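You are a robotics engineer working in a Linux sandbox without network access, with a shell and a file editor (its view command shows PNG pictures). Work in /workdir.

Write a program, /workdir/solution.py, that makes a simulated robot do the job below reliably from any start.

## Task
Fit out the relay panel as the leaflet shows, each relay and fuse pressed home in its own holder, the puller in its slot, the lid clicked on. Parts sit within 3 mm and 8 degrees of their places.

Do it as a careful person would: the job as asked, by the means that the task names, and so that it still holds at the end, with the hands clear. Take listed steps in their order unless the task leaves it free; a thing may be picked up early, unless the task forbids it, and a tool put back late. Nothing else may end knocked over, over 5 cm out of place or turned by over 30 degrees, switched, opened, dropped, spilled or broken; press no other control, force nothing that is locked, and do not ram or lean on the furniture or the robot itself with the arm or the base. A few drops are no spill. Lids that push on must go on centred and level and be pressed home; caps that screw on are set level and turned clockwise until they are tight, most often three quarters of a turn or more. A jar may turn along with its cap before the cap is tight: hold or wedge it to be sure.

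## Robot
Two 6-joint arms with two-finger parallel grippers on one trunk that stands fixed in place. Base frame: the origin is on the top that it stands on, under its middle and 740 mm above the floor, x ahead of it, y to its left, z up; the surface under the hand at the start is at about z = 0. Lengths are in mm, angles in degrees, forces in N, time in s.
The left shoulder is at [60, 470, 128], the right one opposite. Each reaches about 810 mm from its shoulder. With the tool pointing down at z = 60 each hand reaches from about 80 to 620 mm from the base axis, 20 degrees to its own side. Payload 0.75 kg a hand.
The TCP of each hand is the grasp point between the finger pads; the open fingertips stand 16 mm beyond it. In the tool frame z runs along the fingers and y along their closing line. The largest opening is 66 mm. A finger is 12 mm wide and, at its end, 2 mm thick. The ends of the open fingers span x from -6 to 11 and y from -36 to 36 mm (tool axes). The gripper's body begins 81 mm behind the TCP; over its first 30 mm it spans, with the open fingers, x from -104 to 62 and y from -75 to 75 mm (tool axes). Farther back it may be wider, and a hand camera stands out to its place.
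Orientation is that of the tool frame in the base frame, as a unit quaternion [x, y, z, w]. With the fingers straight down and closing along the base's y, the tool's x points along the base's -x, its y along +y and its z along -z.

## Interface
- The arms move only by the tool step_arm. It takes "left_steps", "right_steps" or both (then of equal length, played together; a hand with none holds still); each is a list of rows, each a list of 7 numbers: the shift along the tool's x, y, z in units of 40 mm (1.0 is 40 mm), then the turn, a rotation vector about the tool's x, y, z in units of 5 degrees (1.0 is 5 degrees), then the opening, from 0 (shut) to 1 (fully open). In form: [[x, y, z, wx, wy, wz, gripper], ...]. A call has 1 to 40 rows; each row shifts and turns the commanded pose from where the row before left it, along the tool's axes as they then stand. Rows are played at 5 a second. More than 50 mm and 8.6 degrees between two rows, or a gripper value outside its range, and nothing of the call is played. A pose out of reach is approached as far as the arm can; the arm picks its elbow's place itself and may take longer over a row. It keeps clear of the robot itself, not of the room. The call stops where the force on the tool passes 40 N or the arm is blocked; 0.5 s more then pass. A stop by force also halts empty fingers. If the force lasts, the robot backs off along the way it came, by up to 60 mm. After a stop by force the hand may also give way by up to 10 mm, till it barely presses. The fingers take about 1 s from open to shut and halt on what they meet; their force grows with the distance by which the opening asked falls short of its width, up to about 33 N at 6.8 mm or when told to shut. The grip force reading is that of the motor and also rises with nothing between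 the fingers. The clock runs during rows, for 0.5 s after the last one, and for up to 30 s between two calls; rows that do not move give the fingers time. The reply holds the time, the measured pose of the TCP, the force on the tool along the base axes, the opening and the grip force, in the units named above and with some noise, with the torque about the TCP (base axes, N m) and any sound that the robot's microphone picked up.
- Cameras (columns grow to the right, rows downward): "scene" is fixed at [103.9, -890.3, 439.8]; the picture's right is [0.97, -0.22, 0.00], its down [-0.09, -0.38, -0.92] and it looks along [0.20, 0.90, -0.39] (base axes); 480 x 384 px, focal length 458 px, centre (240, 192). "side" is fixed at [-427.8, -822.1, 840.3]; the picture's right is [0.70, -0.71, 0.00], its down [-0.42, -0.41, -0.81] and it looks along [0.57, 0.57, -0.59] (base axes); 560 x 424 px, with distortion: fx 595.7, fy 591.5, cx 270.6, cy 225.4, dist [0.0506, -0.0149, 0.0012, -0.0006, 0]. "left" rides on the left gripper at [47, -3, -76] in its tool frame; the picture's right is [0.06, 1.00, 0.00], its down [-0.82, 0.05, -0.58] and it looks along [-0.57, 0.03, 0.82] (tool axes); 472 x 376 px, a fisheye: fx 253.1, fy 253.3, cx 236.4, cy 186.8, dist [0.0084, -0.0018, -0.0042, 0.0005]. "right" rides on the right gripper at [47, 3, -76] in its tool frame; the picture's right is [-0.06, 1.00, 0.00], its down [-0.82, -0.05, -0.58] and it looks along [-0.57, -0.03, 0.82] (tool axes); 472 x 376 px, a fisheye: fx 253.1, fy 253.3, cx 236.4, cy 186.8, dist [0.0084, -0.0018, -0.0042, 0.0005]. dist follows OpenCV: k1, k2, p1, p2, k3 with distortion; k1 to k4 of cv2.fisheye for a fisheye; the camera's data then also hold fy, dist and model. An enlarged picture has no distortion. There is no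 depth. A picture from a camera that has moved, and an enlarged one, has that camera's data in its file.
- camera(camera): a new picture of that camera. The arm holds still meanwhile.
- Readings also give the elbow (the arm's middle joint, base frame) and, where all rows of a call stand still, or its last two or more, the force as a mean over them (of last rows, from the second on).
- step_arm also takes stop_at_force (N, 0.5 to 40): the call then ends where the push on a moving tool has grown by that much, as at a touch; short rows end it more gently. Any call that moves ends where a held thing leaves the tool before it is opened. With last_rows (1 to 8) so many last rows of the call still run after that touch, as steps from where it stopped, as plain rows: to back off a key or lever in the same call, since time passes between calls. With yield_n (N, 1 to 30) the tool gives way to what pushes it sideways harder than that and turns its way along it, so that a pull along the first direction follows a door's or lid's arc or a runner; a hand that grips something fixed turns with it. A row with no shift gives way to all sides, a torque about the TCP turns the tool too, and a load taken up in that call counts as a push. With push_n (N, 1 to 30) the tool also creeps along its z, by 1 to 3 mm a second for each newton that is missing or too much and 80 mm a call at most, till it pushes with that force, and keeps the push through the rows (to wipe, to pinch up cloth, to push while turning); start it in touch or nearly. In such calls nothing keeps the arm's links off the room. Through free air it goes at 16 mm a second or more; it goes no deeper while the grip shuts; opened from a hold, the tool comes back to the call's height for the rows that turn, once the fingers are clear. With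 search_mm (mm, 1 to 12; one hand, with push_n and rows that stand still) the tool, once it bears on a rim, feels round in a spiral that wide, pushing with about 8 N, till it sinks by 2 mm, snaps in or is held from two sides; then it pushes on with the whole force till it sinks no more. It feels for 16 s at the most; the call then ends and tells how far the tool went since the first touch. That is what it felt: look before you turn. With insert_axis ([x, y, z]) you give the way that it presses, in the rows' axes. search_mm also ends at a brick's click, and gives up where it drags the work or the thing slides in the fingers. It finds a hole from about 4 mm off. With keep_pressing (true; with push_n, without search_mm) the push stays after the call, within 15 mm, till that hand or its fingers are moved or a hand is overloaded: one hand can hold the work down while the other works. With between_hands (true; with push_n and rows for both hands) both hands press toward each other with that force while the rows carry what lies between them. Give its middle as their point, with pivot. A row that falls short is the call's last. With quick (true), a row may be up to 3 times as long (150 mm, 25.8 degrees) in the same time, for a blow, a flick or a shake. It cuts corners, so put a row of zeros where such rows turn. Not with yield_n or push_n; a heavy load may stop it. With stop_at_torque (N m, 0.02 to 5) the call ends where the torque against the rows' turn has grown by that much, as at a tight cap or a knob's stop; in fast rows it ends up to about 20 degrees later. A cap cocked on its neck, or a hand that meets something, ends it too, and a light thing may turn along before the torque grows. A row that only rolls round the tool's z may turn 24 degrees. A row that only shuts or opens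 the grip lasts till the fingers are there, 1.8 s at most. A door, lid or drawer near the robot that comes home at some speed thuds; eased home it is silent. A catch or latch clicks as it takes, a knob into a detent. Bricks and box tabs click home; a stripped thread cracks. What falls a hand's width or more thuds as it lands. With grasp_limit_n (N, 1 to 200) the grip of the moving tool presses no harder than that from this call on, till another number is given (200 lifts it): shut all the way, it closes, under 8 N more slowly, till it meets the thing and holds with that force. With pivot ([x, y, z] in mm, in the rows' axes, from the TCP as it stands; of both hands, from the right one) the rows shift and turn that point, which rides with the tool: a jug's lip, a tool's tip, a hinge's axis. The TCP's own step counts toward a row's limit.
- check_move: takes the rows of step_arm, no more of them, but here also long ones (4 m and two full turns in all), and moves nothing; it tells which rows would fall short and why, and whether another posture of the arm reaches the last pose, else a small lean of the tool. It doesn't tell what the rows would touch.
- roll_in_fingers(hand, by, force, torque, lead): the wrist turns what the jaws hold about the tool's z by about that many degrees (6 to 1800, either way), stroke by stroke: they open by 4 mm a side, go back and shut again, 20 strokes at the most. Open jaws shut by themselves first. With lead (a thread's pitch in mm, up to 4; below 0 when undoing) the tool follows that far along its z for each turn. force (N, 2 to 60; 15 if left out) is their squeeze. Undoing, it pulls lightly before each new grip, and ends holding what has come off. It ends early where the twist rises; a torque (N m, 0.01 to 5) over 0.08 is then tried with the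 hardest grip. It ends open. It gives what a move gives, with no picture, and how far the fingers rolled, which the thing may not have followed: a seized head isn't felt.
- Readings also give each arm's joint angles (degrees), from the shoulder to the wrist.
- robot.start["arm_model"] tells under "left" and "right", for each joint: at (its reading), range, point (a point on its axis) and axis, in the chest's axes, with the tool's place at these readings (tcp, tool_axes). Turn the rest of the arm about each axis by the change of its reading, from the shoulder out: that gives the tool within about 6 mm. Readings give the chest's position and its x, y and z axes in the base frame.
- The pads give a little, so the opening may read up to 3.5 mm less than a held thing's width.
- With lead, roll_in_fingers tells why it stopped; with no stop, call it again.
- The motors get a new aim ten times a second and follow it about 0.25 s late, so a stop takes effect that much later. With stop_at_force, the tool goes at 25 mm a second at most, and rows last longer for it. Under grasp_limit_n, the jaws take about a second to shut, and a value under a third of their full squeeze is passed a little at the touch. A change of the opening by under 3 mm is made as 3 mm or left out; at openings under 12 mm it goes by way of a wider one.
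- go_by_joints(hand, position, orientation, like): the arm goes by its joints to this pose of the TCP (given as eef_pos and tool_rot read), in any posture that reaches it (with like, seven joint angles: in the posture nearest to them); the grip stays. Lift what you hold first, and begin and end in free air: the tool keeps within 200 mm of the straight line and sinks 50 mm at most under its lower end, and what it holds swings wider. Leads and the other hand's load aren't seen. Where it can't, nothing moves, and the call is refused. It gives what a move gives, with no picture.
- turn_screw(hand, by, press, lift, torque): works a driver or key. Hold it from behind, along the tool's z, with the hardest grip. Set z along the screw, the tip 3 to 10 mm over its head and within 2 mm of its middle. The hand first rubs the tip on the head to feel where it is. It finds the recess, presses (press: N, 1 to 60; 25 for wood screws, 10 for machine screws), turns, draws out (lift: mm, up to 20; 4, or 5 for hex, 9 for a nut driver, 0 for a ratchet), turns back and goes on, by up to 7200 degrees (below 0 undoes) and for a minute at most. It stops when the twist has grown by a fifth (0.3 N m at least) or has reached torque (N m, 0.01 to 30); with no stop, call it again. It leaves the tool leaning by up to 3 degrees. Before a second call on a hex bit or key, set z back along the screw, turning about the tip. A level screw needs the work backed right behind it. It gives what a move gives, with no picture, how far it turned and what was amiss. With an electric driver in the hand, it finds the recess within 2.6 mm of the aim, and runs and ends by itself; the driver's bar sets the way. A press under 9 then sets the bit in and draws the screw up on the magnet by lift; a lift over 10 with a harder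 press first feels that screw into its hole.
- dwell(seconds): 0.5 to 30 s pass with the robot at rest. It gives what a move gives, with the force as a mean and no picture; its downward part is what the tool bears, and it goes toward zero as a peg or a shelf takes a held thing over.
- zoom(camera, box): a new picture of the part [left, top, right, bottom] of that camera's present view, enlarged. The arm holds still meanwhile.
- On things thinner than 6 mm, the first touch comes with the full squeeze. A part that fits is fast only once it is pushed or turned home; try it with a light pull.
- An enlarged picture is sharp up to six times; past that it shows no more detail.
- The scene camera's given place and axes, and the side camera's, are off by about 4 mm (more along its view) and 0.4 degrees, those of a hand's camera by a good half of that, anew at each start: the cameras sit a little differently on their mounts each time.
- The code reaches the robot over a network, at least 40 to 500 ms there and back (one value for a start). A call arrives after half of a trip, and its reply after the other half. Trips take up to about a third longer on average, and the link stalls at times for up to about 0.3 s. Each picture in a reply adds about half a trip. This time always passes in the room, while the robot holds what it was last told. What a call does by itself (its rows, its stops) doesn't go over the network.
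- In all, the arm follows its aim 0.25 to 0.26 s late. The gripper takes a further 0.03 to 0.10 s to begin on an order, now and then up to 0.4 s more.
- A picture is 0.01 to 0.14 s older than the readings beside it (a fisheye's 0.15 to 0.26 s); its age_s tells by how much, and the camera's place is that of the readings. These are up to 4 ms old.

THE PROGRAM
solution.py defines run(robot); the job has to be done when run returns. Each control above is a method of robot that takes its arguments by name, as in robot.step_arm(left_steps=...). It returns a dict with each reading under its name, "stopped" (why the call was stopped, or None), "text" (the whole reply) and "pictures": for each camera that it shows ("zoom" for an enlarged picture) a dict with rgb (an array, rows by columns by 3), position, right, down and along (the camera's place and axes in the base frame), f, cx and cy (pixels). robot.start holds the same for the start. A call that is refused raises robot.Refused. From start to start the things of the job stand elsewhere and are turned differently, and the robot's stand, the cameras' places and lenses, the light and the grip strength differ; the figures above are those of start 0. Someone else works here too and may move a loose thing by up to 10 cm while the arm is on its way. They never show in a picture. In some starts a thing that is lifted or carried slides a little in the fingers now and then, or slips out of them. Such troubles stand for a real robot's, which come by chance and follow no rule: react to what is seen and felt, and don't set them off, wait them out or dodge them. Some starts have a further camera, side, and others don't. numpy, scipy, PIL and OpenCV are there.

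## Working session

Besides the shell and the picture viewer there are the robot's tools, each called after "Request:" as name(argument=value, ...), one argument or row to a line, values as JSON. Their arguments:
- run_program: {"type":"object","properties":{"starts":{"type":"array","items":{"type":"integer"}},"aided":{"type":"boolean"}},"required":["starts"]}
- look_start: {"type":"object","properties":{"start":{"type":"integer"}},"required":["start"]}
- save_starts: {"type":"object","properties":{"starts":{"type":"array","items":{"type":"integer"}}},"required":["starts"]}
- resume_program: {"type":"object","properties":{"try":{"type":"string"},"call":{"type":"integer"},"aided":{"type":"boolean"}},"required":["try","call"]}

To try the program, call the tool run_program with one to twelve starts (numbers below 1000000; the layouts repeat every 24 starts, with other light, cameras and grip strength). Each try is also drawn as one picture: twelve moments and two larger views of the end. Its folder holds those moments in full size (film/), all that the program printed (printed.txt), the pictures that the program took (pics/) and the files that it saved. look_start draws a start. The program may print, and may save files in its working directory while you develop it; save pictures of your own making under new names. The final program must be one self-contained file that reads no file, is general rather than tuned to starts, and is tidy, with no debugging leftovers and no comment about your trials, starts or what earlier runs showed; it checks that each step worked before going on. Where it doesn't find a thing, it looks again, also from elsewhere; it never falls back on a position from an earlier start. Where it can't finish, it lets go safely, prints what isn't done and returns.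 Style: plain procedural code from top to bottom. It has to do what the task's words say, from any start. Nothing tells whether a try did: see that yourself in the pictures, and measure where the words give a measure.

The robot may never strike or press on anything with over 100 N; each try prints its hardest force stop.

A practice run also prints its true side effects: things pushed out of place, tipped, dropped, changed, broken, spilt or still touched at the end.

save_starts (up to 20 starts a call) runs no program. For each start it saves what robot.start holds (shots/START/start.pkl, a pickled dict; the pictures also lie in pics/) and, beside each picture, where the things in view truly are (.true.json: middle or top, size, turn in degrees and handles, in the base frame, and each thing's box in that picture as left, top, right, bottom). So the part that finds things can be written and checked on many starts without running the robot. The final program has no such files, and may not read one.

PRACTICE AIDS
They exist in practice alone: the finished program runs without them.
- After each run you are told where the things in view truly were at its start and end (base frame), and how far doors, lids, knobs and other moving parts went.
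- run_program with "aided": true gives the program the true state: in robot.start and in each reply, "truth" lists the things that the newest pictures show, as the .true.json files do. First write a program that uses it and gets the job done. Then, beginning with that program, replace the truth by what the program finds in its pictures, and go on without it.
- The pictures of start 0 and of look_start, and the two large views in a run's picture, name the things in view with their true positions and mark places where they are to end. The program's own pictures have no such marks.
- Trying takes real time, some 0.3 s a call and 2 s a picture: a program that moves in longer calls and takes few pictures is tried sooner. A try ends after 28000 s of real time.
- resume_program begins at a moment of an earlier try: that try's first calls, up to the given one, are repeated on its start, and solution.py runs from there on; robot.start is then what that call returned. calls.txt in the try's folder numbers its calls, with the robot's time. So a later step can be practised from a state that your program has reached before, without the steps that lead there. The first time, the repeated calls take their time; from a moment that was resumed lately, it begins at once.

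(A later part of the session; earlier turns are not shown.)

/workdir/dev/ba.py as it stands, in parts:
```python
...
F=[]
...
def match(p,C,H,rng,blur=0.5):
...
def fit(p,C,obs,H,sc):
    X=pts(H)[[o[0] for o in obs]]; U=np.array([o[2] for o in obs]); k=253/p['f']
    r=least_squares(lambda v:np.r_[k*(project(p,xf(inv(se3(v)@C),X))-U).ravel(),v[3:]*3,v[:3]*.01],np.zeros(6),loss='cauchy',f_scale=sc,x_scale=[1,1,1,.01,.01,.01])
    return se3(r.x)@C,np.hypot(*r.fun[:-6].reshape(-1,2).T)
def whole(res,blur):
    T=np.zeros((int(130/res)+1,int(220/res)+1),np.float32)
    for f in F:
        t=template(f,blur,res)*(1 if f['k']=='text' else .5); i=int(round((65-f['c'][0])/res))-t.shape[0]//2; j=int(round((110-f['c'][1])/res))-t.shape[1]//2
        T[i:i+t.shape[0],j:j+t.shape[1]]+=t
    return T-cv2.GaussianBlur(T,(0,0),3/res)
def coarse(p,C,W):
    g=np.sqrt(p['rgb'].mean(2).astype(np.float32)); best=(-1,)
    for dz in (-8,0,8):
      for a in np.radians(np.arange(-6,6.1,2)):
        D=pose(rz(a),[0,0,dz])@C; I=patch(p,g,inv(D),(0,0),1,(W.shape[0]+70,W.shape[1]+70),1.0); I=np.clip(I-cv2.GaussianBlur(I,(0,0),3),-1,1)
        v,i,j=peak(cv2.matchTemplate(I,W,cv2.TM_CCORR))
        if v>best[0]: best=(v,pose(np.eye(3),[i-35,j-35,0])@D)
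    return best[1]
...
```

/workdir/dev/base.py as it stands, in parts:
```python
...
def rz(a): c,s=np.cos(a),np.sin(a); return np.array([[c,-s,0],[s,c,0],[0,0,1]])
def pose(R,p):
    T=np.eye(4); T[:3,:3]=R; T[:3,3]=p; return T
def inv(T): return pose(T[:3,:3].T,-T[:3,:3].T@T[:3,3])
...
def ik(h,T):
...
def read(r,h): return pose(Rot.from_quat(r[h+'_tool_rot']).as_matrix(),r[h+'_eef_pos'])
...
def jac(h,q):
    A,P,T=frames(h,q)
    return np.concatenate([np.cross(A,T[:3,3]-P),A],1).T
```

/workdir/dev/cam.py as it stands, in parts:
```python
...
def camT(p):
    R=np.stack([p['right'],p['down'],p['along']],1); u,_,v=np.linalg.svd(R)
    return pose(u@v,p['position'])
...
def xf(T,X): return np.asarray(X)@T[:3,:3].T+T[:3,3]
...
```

```bash
cd /workdir/dev; cat > stiff.py <<'EOF'
from ba import *
import ba
F_,H,_=pickle.load(open('ba.pkl','rb')); SC=1.0105
for f in F_: f['c']=[c*SC for c in f['c']]; f['s']=[c*SC for c in f['s']]; f.pop(('T',.5),None)
ba.F[:]=F_
L=pickle.load(open('../runs/009_start0/log.pkl','rb')); h='right'
W=whole(1.0,.8); P0=pose(rz(0),[300,-32,34])
seqs=[];
for l in L:
    if l['name']=='above': seqs.append([])
    if l['name']=='press': seqs[-1].append(l)
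for s in seqs:
    D=[];T=[]
    for l in s:
        r=l['r']; q=ik(h,read(r,h)); J=jac(h,q)
        tau=-(J[:3].T@r[h+'_mean force']/1000+J[3:].T@r[h+'_wrist_torque'])
        D.append(ik(h,l['cmd'])-q); T.append(tau)
        if 'pic' in l:
            p=l['pic']; C=coarse(p,inv(P0)@camT(p),W)
            for rng,sc in ((6,3),(4,1.5),(2.5,.7)): o=match(p,C,H,rng); C,e=fit(p,C,o,H,sc)
            Tt=C@inv(camT(p))@read(r,h); E=Tt@inv(read(r,h))
            print('  z',l['z'],len(o),(e<.5).sum(),'tip in panel',xf(Tt,[0,0,16]),'rot err',np.degrees(Rot.from_matrix(E[:3,:3]).as_rotvec()),'tau',tau,'M',r[h+'_wrist_torque'])
    D=np.array(D)[2:8];T=np.array(T)[2:8]
    print('K',np.array([np.polyfit(D[:,j],T[:,j],1)[0] for j in range(6)]),'corr',np.array([np.corrcoef(D[:,j],T[:,j])[0,1] for j in range(6)]))
EOF
python3 stiff.py
```

```text
  z 45 15 15 tip in panel [-14.76 -41.19  12.54] rot err [ 0.66 -0.63 -2.72] tau [-0.03  0.93  0.9  -0.17  0.03 -0.  ] M [-0.02, 0.04, 0.03]
  z 30 15 14 tip in panel [-13.51 -39.14   5.02] rot err [ 0.55 -0.48 -2.59] tau [ 0.6   5.76  1.45 -0.26 -0.82 -0.02] M [-0.03, 0.12, 0.07]
  z 20 16 14 tip in panel [-12.94 -38.8    4.45] rot err [ 0.53 -0.49 -2.62] tau [ 0.81 10.01  1.32 -0.28 -1.86 -0.05] M [-0.03, 0.17, 0.08]
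  z 30 15 14 tip in panel [-12.96 -38.79   4.57] rot err [ 0.58 -0.46 -2.66] tau [-0.32  4.5   1.92 -0.42 -0.64  0.01] M [0.08, 0.03, 0.04]
  z 55 16 16 tip in panel [-18.36 -44.47   8.41] rot err [ 0.76 -0.79 -2.7 ] tau [ 0.02 -1.48 -1.1   0.24  0.01  0.02] M [0.0, -0.04, 0.0]
K [113.37 205.21  87.6   13.8   88.93   1.47] corr [0.55 0.99 0.33 0.76 0.92 0.23]
  z 45 24 21 tip in panel [-18.72 -32.51   4.74] rot err [ 0.18 -1.33 -2.41] tau [ 0.29  2.19  1.21 -0.35 -0.23 -0.05] M [-0.07, -0.02, 0.0]
  z 30 24 22 tip in panel [-18.67 -32.53   4.8 ] rot err [ 0.12 -1.33 -2.43] tau [ 0.93  8.1   3.69 -1.46 -1.7  -0.09] M [-0.18, 0.21, 0.04]
  z 20 24 22 tip in panel [-18.66 -32.48   4.64] rot err [ 0.09 -1.27 -2.43] tau [ 1.19 11.3   4.35 -1.87 -3.11 -0.14] M [-0.27, 0.28, 0.06]
  z 30 24 22 tip in panel [-18.77 -32.44   4.59] rot err [ 0.07 -1.31 -2.43] tau [ 0.51  7.71  2.9  -1.41 -2.17  0.03] M [-0.05, 0.21, 0.09]
  z 55 25 21 tip in panel [-20.29 -36.84   7.39] rot err [ 0.06 -1.3  -2.37] tau [-0.24 -0.85 -1.18  0.28 -0.53  0.08] M [0.09, -0.02, 0.03]
K [-37.76 211.24 162.72  44.27  80.81  12.11] corr [-0.24  0.99  0.78  0.8   0.93  0.94]
  z 45 26 25 tip in panel [-19.34 -32.75  11.31] rot err [ 2.2  -1.06 -1.74] tau [ 0.1   0.83  0.74  0.07  0.13 -0.02] M [-0.07, -0.01, -0.02]
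  z 30 24 23 tip in panel [-19.63 -33.44   2.37] rot err [ 2.16 -1.04 -1.72] tau [ 0.16  5.24  1.76  0.05 -1.15  0.03] M [-0.14, 0.12, 0.03]
  z 20 23 21 tip in panel [-19.74 -33.67   2.38] rot err [ 2.18 -1.01 -1.73] tau [ 0.42 10.91  3.17  0.09 -2.81  0.12] M [-0.33, 0.39, 0.12]
  z 30 23 21 tip in panel [-19.76 -33.73   2.41] rot err [ 2.17 -1.02 -1.75] tau [ 0.14  5.64  1.2   0.03 -1.64  0.03] M [-0.03, 0.08, 0.03]
  z 55 24 22 tip in panel [-22.09 -37.31   7.69] rot err [ 2.1  -1.27 -1.75] tau [ 0.18 -1.12 -1.    0.07 -0.2   0.04] M [0.06, 0.01, 0.04]
K [ 58.69 327.96 111.94  -5.27  68.23  21.08] corr [ 0.23  1.    0.8  -0.21  0.91  0.56]
```

View /workdir/pics/m4.png

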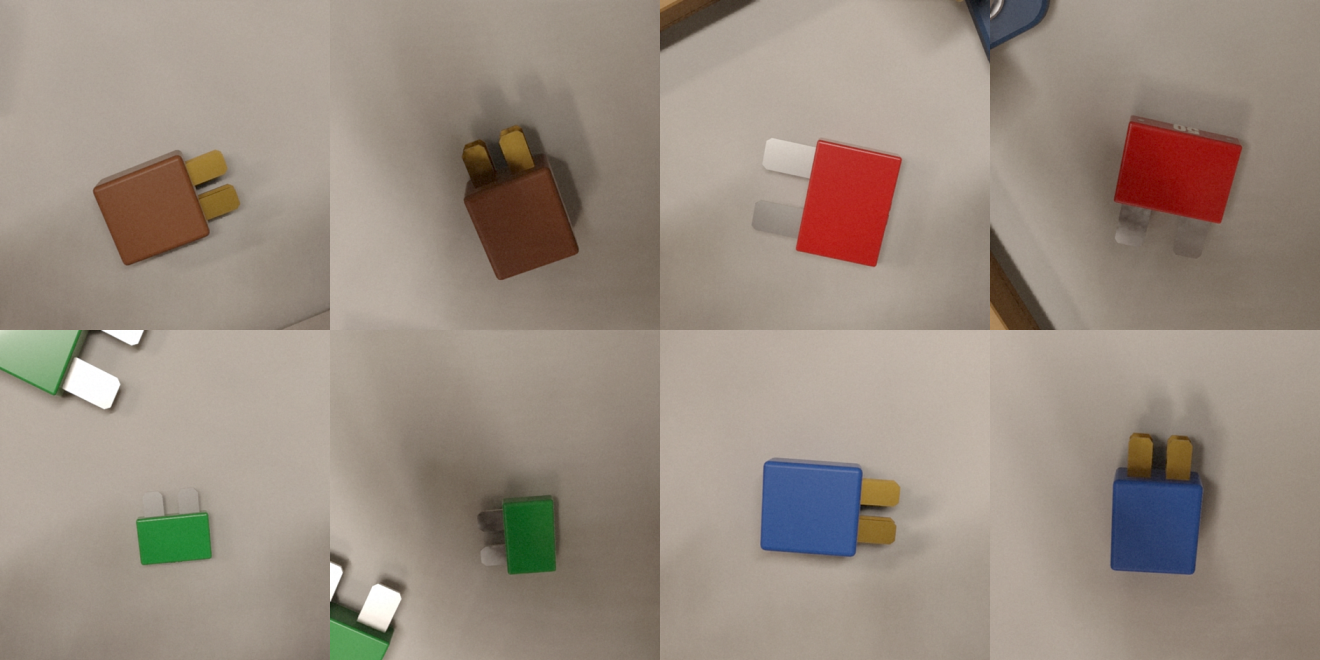

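```bash
cd /workdir; ls; ls dev runs; cat dev/base.py
```

```text
dev
mont.py
pics
runs
shots
solution.py
start0
dev:
ba.pkl
ba.py
ba2.py
base.py
cam.py
cs.pkl
e1.py
e2.py
e3.py
e4.py
kin.py
reg0.pkl
reg0.py
stiff.py

runs:
002_start1
003_start0
004_start0
005_start0
005_start8
006_start0
007_start0
008_start0
009_start0
import numpy as np, time, pickle, cv2
from scipy.spatial.transform import Rotation as Rot
SIDE={'left':1.0,'right':-1.0}
UPPER,BEND,FORE,HAND=305.94,np.radians(11.31),300.0,199.75
def rx(a): c,s=np.cos(a),np.sin(a); return np.array([[1,0,0],[0,c,-s],[0,s,c]])
def ry(a): c,s=np.cos(a),np.sin(a); return np.array([[c,0,s],[0,1,0],[-s,0,c]])
def rz(a): c,s=np.cos(a),np.sin(a); return np.array([[c,-s,0],[s,c,0],[0,0,1]])
def pose(R,p):
    T=np.eye(4); T[:3,:3]=R; T[:3,3]=p; return T
def inv(T): return pose(T[:3,:3].T,-T[:3,:3].T@T[:3,3])
def shoulder(h): return np.array([60,470*SIDE[h],128.])
def fk(h,q):
    m=-SIDE[h]
    W=rz(m*q[0]); F=W@ry(q[1]+q[2])
    w=shoulder(h)+(W@ry(q[1]+BEND))[:,2]*UPPER+F[:,2]*FORE
    R=F@rz(m*q[3])@ry(q[4])@rz(m*q[5])
    return pose(R,w+R[:,2]*HAND)
LIM=np.radians([[-175,175],[-104,70],[2,178],[-175,175],[-105,126],[-175,175]])
def ik(h,T):
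    m=-SIDE[h]
    w=T[:3,3]-T[:3,2]*HAND-shoulder(h)
    a=np.arctan2(w[1],w[0]); r=np.hypot(w[0],w[1]); d=np.linalg.norm(w)
    c=(d*d-UPPER**2-FORE**2)/(2*UPPER*FORE)
    if abs(c)>1: return None
    e=np.arccos(c); u=np.arctan2(r,w[2])-np.arctan2(FORE*np.sin(e),UPPER+FORE*np.cos(e))
    M=(rz(a)@ry(u+e)).T@T[:3,:3]
    return np.array([m*a,u-BEND,e+BEND,m*np.arctan2(M[1,2],M[0,2]),np.arccos(np.clip(M[2,2],-1,1)),m*np.arctan2(M[2,1],-M[2,0])])
def ok(q,margin=np.radians(6)):
    return q is not None and np.all(q>LIM[:,0]+margin) and np.all(q<LIM[:,1]-margin) and q[2]>np.radians(30) and q[4]>np.radians(15) and q[0]<np.radians(74.5)
def read(r,h): return pose(Rot.from_quat(r[h+'_tool_rot']).as_matrix(),r[h+'_eef_pos'])
def joints(r,h): return np.radians(np.delete(r[h+'_joint angles'],2))
def row(A,B,g):
    D=inv(A)@B
    return [float(v) for v in list(D[:3,3]/40)+list(np.degrees(Rot.from_matrix(D[:3,:3]).as_rotvec())/5)+[g]]
DOWN=np.diag([-1.,1,-1])
def toolR(yaw,tilt,side=0):
    # yaw: heading of the tool's -x; tilt>0: camera side up
    return rz(np.radians(yaw))@ry(np.radians(tilt))@rx(np.radians(side))@DOWN
class Arm:
    def __init__(s,robot,h):
        s.robot=robot; s.h=h; s.cmd=read(robot.start,h); s.g=1.0; s.r=robot.start
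    def rows(s,T,joint=True,step=35,turn=7.5,g=None):
        if g is not None: s.g=g
        q0,q1=ik(s.h,s.cmd),ik(s.h,T)
        for n in range(1,200):
            if joint: P=[fk(s.h,q0+(q1-q0)*i/n) for i in range(n+1)]
            else:
                rv=Rot.from_matrix(s.cmd[:3,:3].T@T[:3,:3]).as_rotvec()
                P=[pose(s.cmd[:3,:3]@Rot.from_rotvec(rv*i/n).as_matrix(),s.cmd[:3,3]+(T[:3,3]-s.cmd[:3,3])*i/n) for i in range(n+1)]
            P[0]=s.cmd
            out=[row(a,b,s.g) for a,b in zip(P,P[1:])]
            if all(np.linalg.norm(r[:3])*40<=step and np.linalg.norm(r[3:6])*5<=turn for r in out): break
        s.cmd=T.copy()
        return out
    def go(s,T,joint=True,step=35,turn=7.5,g=None,hold=0,**kw):
        R=s.rows(T,joint,step,turn,g)+[[0,0,0,0,0,0,s.g]]*hold
        for i in range(0,len(R),40):
            s.r=s.robot.step_arm(**{s.h+'_steps':R[i:i+40]},**kw)
        if s.r['stopped']: print('STOP',s.r['stopped'])
        return s.r
def clean(r): return {k:v for k,v in r.items() if k!='pictures'}
def frames(h,q):
    m=-SIDE[h]
    W=rz(m*q[0]); F=W@ry(q[1]+q[2]); s=shoulder(h)
    e=s+(W@ry(q[1]+BEND))[:,2]*UPPER; w=e+F[:,2]*FORE
    G=F@rz(m*q[3]); R=G@ry(q[4])@rz(m*q[5])
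    axes=np.array([[0,0,m],W[:,1],W[:,1],m*F[:,2],G[:,1],m*R[:,2]])
    return axes,np.array([s,s,e,w,w,w]),pose(R,w+R[:,2]*HAND)
def jac(h,q):
    A,P,T=frames(h,q)
    return np.concatenate([np.cross(A,T[:3,3]-P),A],1).T
```

```bash
cd /workdir; cat dev/cam.py; cat dev/ba.py; cat dev/kin.py; cat mont.py
```

```text
from base import *
def camT(p):
    R=np.stack([p['right'],p['down'],p['along']],1); u,_,v=np.linalg.svd(R)
    return pose(u@v,p['position'])
def project(p,X):
    X=np.asarray(X,float)
    if p.get('model')=='fisheye':
        r=np.hypot(X[...,0],X[...,1])+1e-9; t=np.arctan2(r,X[...,2]); k=p['dist']; t2=t*t
        s=t*(1+t2*(k[0]+t2*(k[1]+t2*(k[2]+t2*k[3]))))/r
        x,y=X[...,0]*s,X[...,1]*s
    else:
        z=np.maximum(X[...,2],1e-3); x,y=X[...,0]/z,X[...,1]/z
        if 'dist' in p:
            k=p['dist']; r2=x*x+y*y; s=1+r2*(k[0]+r2*(k[1]+r2*k[4]))
            x,y=x*s+2*k[2]*x*y+k[3]*(r2+2*x*x),y*s+k[2]*(r2+2*y*y)+2*k[3]*x*y
    return np.stack([p['cx']-0.5+p['f']*x,p['cy']-0.5+p.get('fy',p['f'])*y],-1)
def xf(T,X): return np.asarray(X)@T[:3,:3].T+T[:3,3]
def warp(p,C,G,img=None):
    uv=project(p,xf(inv(C),G)).astype(np.float32)
    return cv2.remap(p['rgb'] if img is None else img,uv[...,0],uv[...,1],cv2.INTER_LINEAR)
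def grid(x0,x1,y0,y1,res,z):
    # rows run along -x, columns along -y (as seen from the front)
    xs=np.arange(x1,x0,-res); ys=np.arange(y1,y0,-res)
    X,Y=np.meshgrid(xs,ys,indexing='ij'); return np.stack([X,Y,np.full_like(X,z)],-1).astype(float)
def se3(v): return pose(Rot.from_rotvec(v[3:]).as_matrix(),v[:3])
def show(fn,rgb): cv2.imwrite('/workdir/pics/'+fn,rgb[...,::-1] if rgb.ndim==3 else rgb)
from cam import *
from scipy.optimize import least_squares
np.set_printoptions(precision=2,suppress=True,linewidth=200)
RES=0.25
def px(u,v):
    a=np.radians(1.25); du,dv=(u-540)*0.2,(v-325)*0.2
    return [-(dv*np.cos(a)+du*np.sin(a)),-(du*np.cos(a)-dv*np.sin(a))]
F=[]
for u,v in ((110,141),(349,138),(586,135)): F.append(dict(k='cube',c=px(u,v),s=[32,32]))
for u,v in ((788,133),(967,131)): F.append(dict(k='micro',c=px(u,v),s=[26.5,19]))
for u,v in ((122,353),(356,349),(589,345),(816,341)): F.append(dict(k='maxi',c=px(u,v),s=[12.5,32.5]))
F.append(dict(k='slot',c=px(1000,338),s=[11.5,15.5]))
for i in range(9): F.append(dict(k='mini',c=px(76+114.6*i,533-2.9*i),s=[23,8.8]))
for t,u,v,w,h in (('FAN',117,248,84,30),('GLOW',353,245,120,30),('PUMP',586,242,112,30),('HORN',786,226,92,24),('LAMP',964,224,92,25),('60 A',129,410,86,29),('40 A',360,406,84,29),('50 A',588,402,82,29),('30 A',812,398,80,29),
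   ('5',84,610,22,30),('10',200,608,44,30),('15',316,605,44,30),('20',429,603,44,30),('10',542,600,44,30),('30',656,597,44,30),('25',768,595,44,30),('15',879,592,44,30),('3',989,589,22,30)):
    F.append(dict(k='text',t=t,c=px(u,v),s=[h*.2-.5,w*.2-.5]))
def template(f,blur,res=RES):
    S=4; hx,hy=[int(np.ceil((s/2+(1.5 if f['k']!='text' else 1.0))/res)) for s in f['s']]
    n=((2*hx+1)*S,(2*hy+1)*S)
    X,Y=np.meshgrid(*[(np.arange(m)-(m-1)/2)*res/S for m in n],indexing='ij')
    if f['k']=='text':
        im=np.zeros((120,420),np.uint8); cv2.putText(im,f['t'],(20,90),cv2.FONT_HERSHEY_SIMPLEX,3,255,f.get('th',12),cv2.LINE_AA)
        x,y,w,h=cv2.boundingRect(im)
        t=cv2.remap(im,(x+w/2-.5+Y*w/f['s'][1]).astype(np.float32),(y+h/2-.5+X*h/f['s'][0]).astype(np.float32),cv2.INTER_LINEAR)/255.
    else:
        t=(np.abs(np.maximum(np.abs(X)-f['s'][0]/2,np.abs(Y)-f['s'][1]/2))<1.0)*1.
    t=cv2.resize(t.astype(np.float32),(2*hy+1,2*hx+1),interpolation=cv2.INTER_AREA)
    return cv2.GaussianBlur(t,(0,0),blur/res,borderType=cv2.BORDER_CONSTANT)
def peak(r):
    _,v,_,(j,i)=cv2.minMaxLoc(r)
    if not(0<i<r.shape[0]-1 and 0<j<r.shape[1]-1): return -1,0,0
    return v,i+.5*(r[i-1,j]-r[i+1,j])/(r[i-1,j]-2*v+r[i+1,j]-1e-9),j+.5*(r[i,j-1]-r[i,j+1])/(r[i,j-1]-2*v+r[i,j+1]-1e-9)
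def patch(p,g,Ci,c,z,shape,res=RES):
    X,Y=np.meshgrid(*[-(np.arange(m)-(m-1)/2)*res for m in shape],indexing='ij')
    uv=project(p,xf(Ci,np.stack([X+c[0],Y+c[1],0*X+z],-1))).astype(np.float32)
    return cv2.remap(g,uv[...,0],uv[...,1],cv2.INTER_LINEAR)
def match(p,C,H,rng,blur=0.5):
    g=np.sqrt(p['rgb'].mean(2).astype(np.float32)); Ci=inv(C); out=[]; m=int(rng/RES)
    for k,f in enumerate(F):
        z=0 if f['k']=='text' else H
        uv=project(p,xf(Ci,[*f['c'],z]))
        if not(5<uv[0]<g.shape[1]-5 and 5<uv[1]<g.shape[0]-5): continue
        key=('T',blur)
        if key not in f: f[key]=template(f,blur)
        t=f[key]; I=patch(p,g,Ci,f['c'],z,(t.shape[0]+2*m,t.shape[1]+2*m))
        v,i,j=peak(cv2.matchTemplate(I,t,cv2.TM_CCOEFF_NORMED))
        if v>(0.55 if f['k']=='text' else 0.35): out.append((k,v,project(p,xf(Ci,[f['c'][0]-(i-m)*RES,f['c'][1]-(j-m)*RES,z]))))
    return out
def pts(H): return np.array([[*f['c'],0 if f['k']=='text' else H] for f in F])
def fit(p,C,obs,H,sc):
    X=pts(H)[[o[0] for o in obs]]; U=np.array([o[2] for o in obs]); k=253/p['f']
    r=least_squares(lambda v:np.r_[k*(project(p,xf(inv(se3(v)@C),X))-U).ravel(),v[3:]*3,v[:3]*.01],np.zeros(6),loss='cauchy',f_scale=sc,x_scale=[1,1,1,.01,.01,.01])
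    return se3(r.x)@C,np.hypot(*r.fun[:-6].reshape(-1,2).T)
def whole(res,blur):
    T=np.zeros((int(130/res)+1,int(220/res)+1),np.float32)
    for f in F:
        t=template(f,blur,res)*(1 if f['k']=='text' else .5); i=int(round((65-f['c'][0])/res))-t.shape[0]//2; j=int(round((110-f['c'][1])/res))-t.shape[1]//2
        T[i:i+t.shape[0],j:j+t.shape[1]]+=t
    return T-cv2.GaussianBlur(T,(0,0),3/res)
def coarse(p,C,W):
    g=np.sqrt(p['rgb'].mean(2).astype(np.float32)); best=(-1,)
    for dz in (-8,0,8):
      for a in np.radians(np.arange(-6,6.1,2)):
        D=pose(rz(a),[0,0,dz])@C; I=patch(p,g,inv(D),(0,0),1,(W.shape[0]+70,W.shape[1]+70),1.0); I=np.clip(I-cv2.GaussianBlur(I,(0,0),3),-1,1)
        v,i,j=peak(cv2.matchTemplate(I,W,cv2.TM_CCORR))
        if v>best[0]: best=(v,pose(np.eye(3),[i-35,j-35,0])@D)
    return best[1]
if __name__=='__main__':
    L=pickle.load(open('../runs/005_start0/log.pkl','rb'))+pickle.load(open('../runs/005_start8/log.pkl','rb'))
    W=whole(1.0,0.8); H=3.0; P0=pose(rz(0),[289,-25,32]); Cs=[]
    t=time.time()
    for l in L:
        p=l['pic']; C=coarse(p,inv(P0)@camT(p),W)
        for rng,sc in ((6,3),(4,1.5),(2.5,.7)):
            o=match(p,C,H,rng); C,e=fit(p,C,o,H,sc)
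        Cs.append(C); print(len(o),(e<1).sum(),end=' | ')
    print(time.time()-t)
    pickle.dump(Cs,open('cs.pkl','wb'))
from ba import *
F,H,Cs=pickle.load(open('ba.pkl','rb'))
SC=1.0105
Cs=[pose(C[:3,:3],C[:3,3]*SC) for C in Cs]
def grav(h,q):
    A,P,T=frames(h,q)
    g=lambda c:np.einsum('ij,ij->i',A,np.cross(c-P,[0,0,-1.]))/1000
    e=P[2]; w=P[3]; hand=w+T[:3,2]*100
    t=1.0*g(hand)+0.0*g(w)
    t[:3]+=0.8*g((e+w)/2)[:3]+0.4*g(w)[:3]; t[:2]+=0.8*g(P[1]*.3+e*.7)[:2]
    return t*9.81
for run,off in (('005_start0',0),('005_start8',40)):
    L=pickle.load(open(f'../runs/{run}/log.pkl','rb'))
    D=[]; prev={}
    for i,l in enumerate(L):
        h=l['h']; q=ik(h,read(l['r'],h)); mv=np.sign(q-prev.get(h,q)); prev[h]=q
        if off+i==61: continue
        M=np.mean([inv(read(x['r'],h))@camT(x['pic']) for x in L if x['h']==h],0); u,_,vt=np.linalg.svd(M[:3,:3]); M[:3,:3]=u@vt
        q=ik(h,camT(l['pic'])@inv(M))
        D.append((h,q,M,Cs[off+i],grav(h,q),mv))
    for name,use in (('none',''),('off','o'),('off+cam','oc'),('off+cam+grav','ocg'),('cam+grav','cg'),('+backlash','ocgb'),('+backlash+gsign','ocgbs'),('+base','ocgbsB'),('+lin','ocgbsBl')):
        def res(v,ret=False):
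            P=pose(rz(v[3]/57.3),np.array([289,-25,32])+v[:3]); out=[]
            for h,q,M,C,g,mv in D:
                w=v[4:].reshape(2,-1)[0 if h=='left' else 1]
                dq=w[:6]*('o' in use)+w[6:12]*g*('g' in use)+w[12:18]*mv*('b' in use)+w[24:30]*np.tanh(g/0.1)*('s' in use)+w[36:42]*q*('l' in use)
                B=pose(np.eye(3),shoulder(h))@se3(w[30:36]*[1,1,1,1/57.3,1/57.3,1/57.3]*('B' in use))@pose(np.eye(3),-shoulder(h))
                T=B@fk(h,q+np.radians(dq))@M@se3(w[18:24]*[1,1,1,1/57.3,1/57.3,1/57.3]*('c' in use))
                tip=inv(M)@pose(np.eye(3),[0,0,16])
                A=T@tip; Bm=P@C@tip
                out.append(np.r_[A[:3,3]-Bm[:3,3],2*np.degrees(Rot.from_matrix(A[:3,:3]@Bm[:3,:3].T).as_rotvec())])
            if ret: return np.array(out)
            return np.r_[np.ravel(out),v[4:]*0.1]
        s=least_squares(res,np.zeros(4+84),max_nfev=8); r=res(s.x,True)
        print(run,name,'rms',r.std(0)/[1,1,1,2,2,2],'panel',s.x[:4])
        if use in('ocg','ocgbs'):
            for w in s.x[4:].reshape(2,-1): print('   off',w[:6],'grav',w[6:12],'bl',w[12:18],'cam',w[18:24],'gs',w[24:30])
import sys, cv2, numpy as np
def montage(files, out, cols=3, scale=1.0, rot=False):
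    ims=[cv2.imread(f) if isinstance(f,str) else f for f in files]
    if rot: ims=[i[::-1,::-1] for i in ims]
    if scale!=1: ims=[cv2.resize(i,None,fx=scale,fy=scale,interpolation=cv2.INTER_CUBIC if scale>1 else cv2.INTER_AREA) for i in ims]
    h=max(i.shape[0] for i in ims); w=max(i.shape[1] for i in ims)
    rows=(len(ims)+cols-1)//cols
    M=np.zeros((rows*h,cols*w,3),np.uint8)
    for k,i in enumerate(ims):
        M[k//cols*h:k//cols*h+i.shape[0],k%cols*w:k%cols*w+i.shape[1]]=i
    cv2.imwrite(out,M)
if __name__=='__main__':
    montage(sys.argv[4:],sys.argv[1],int(sys.argv[2]),abs(float(sys.argv[3])),float(sys.argv[3])<0)
```

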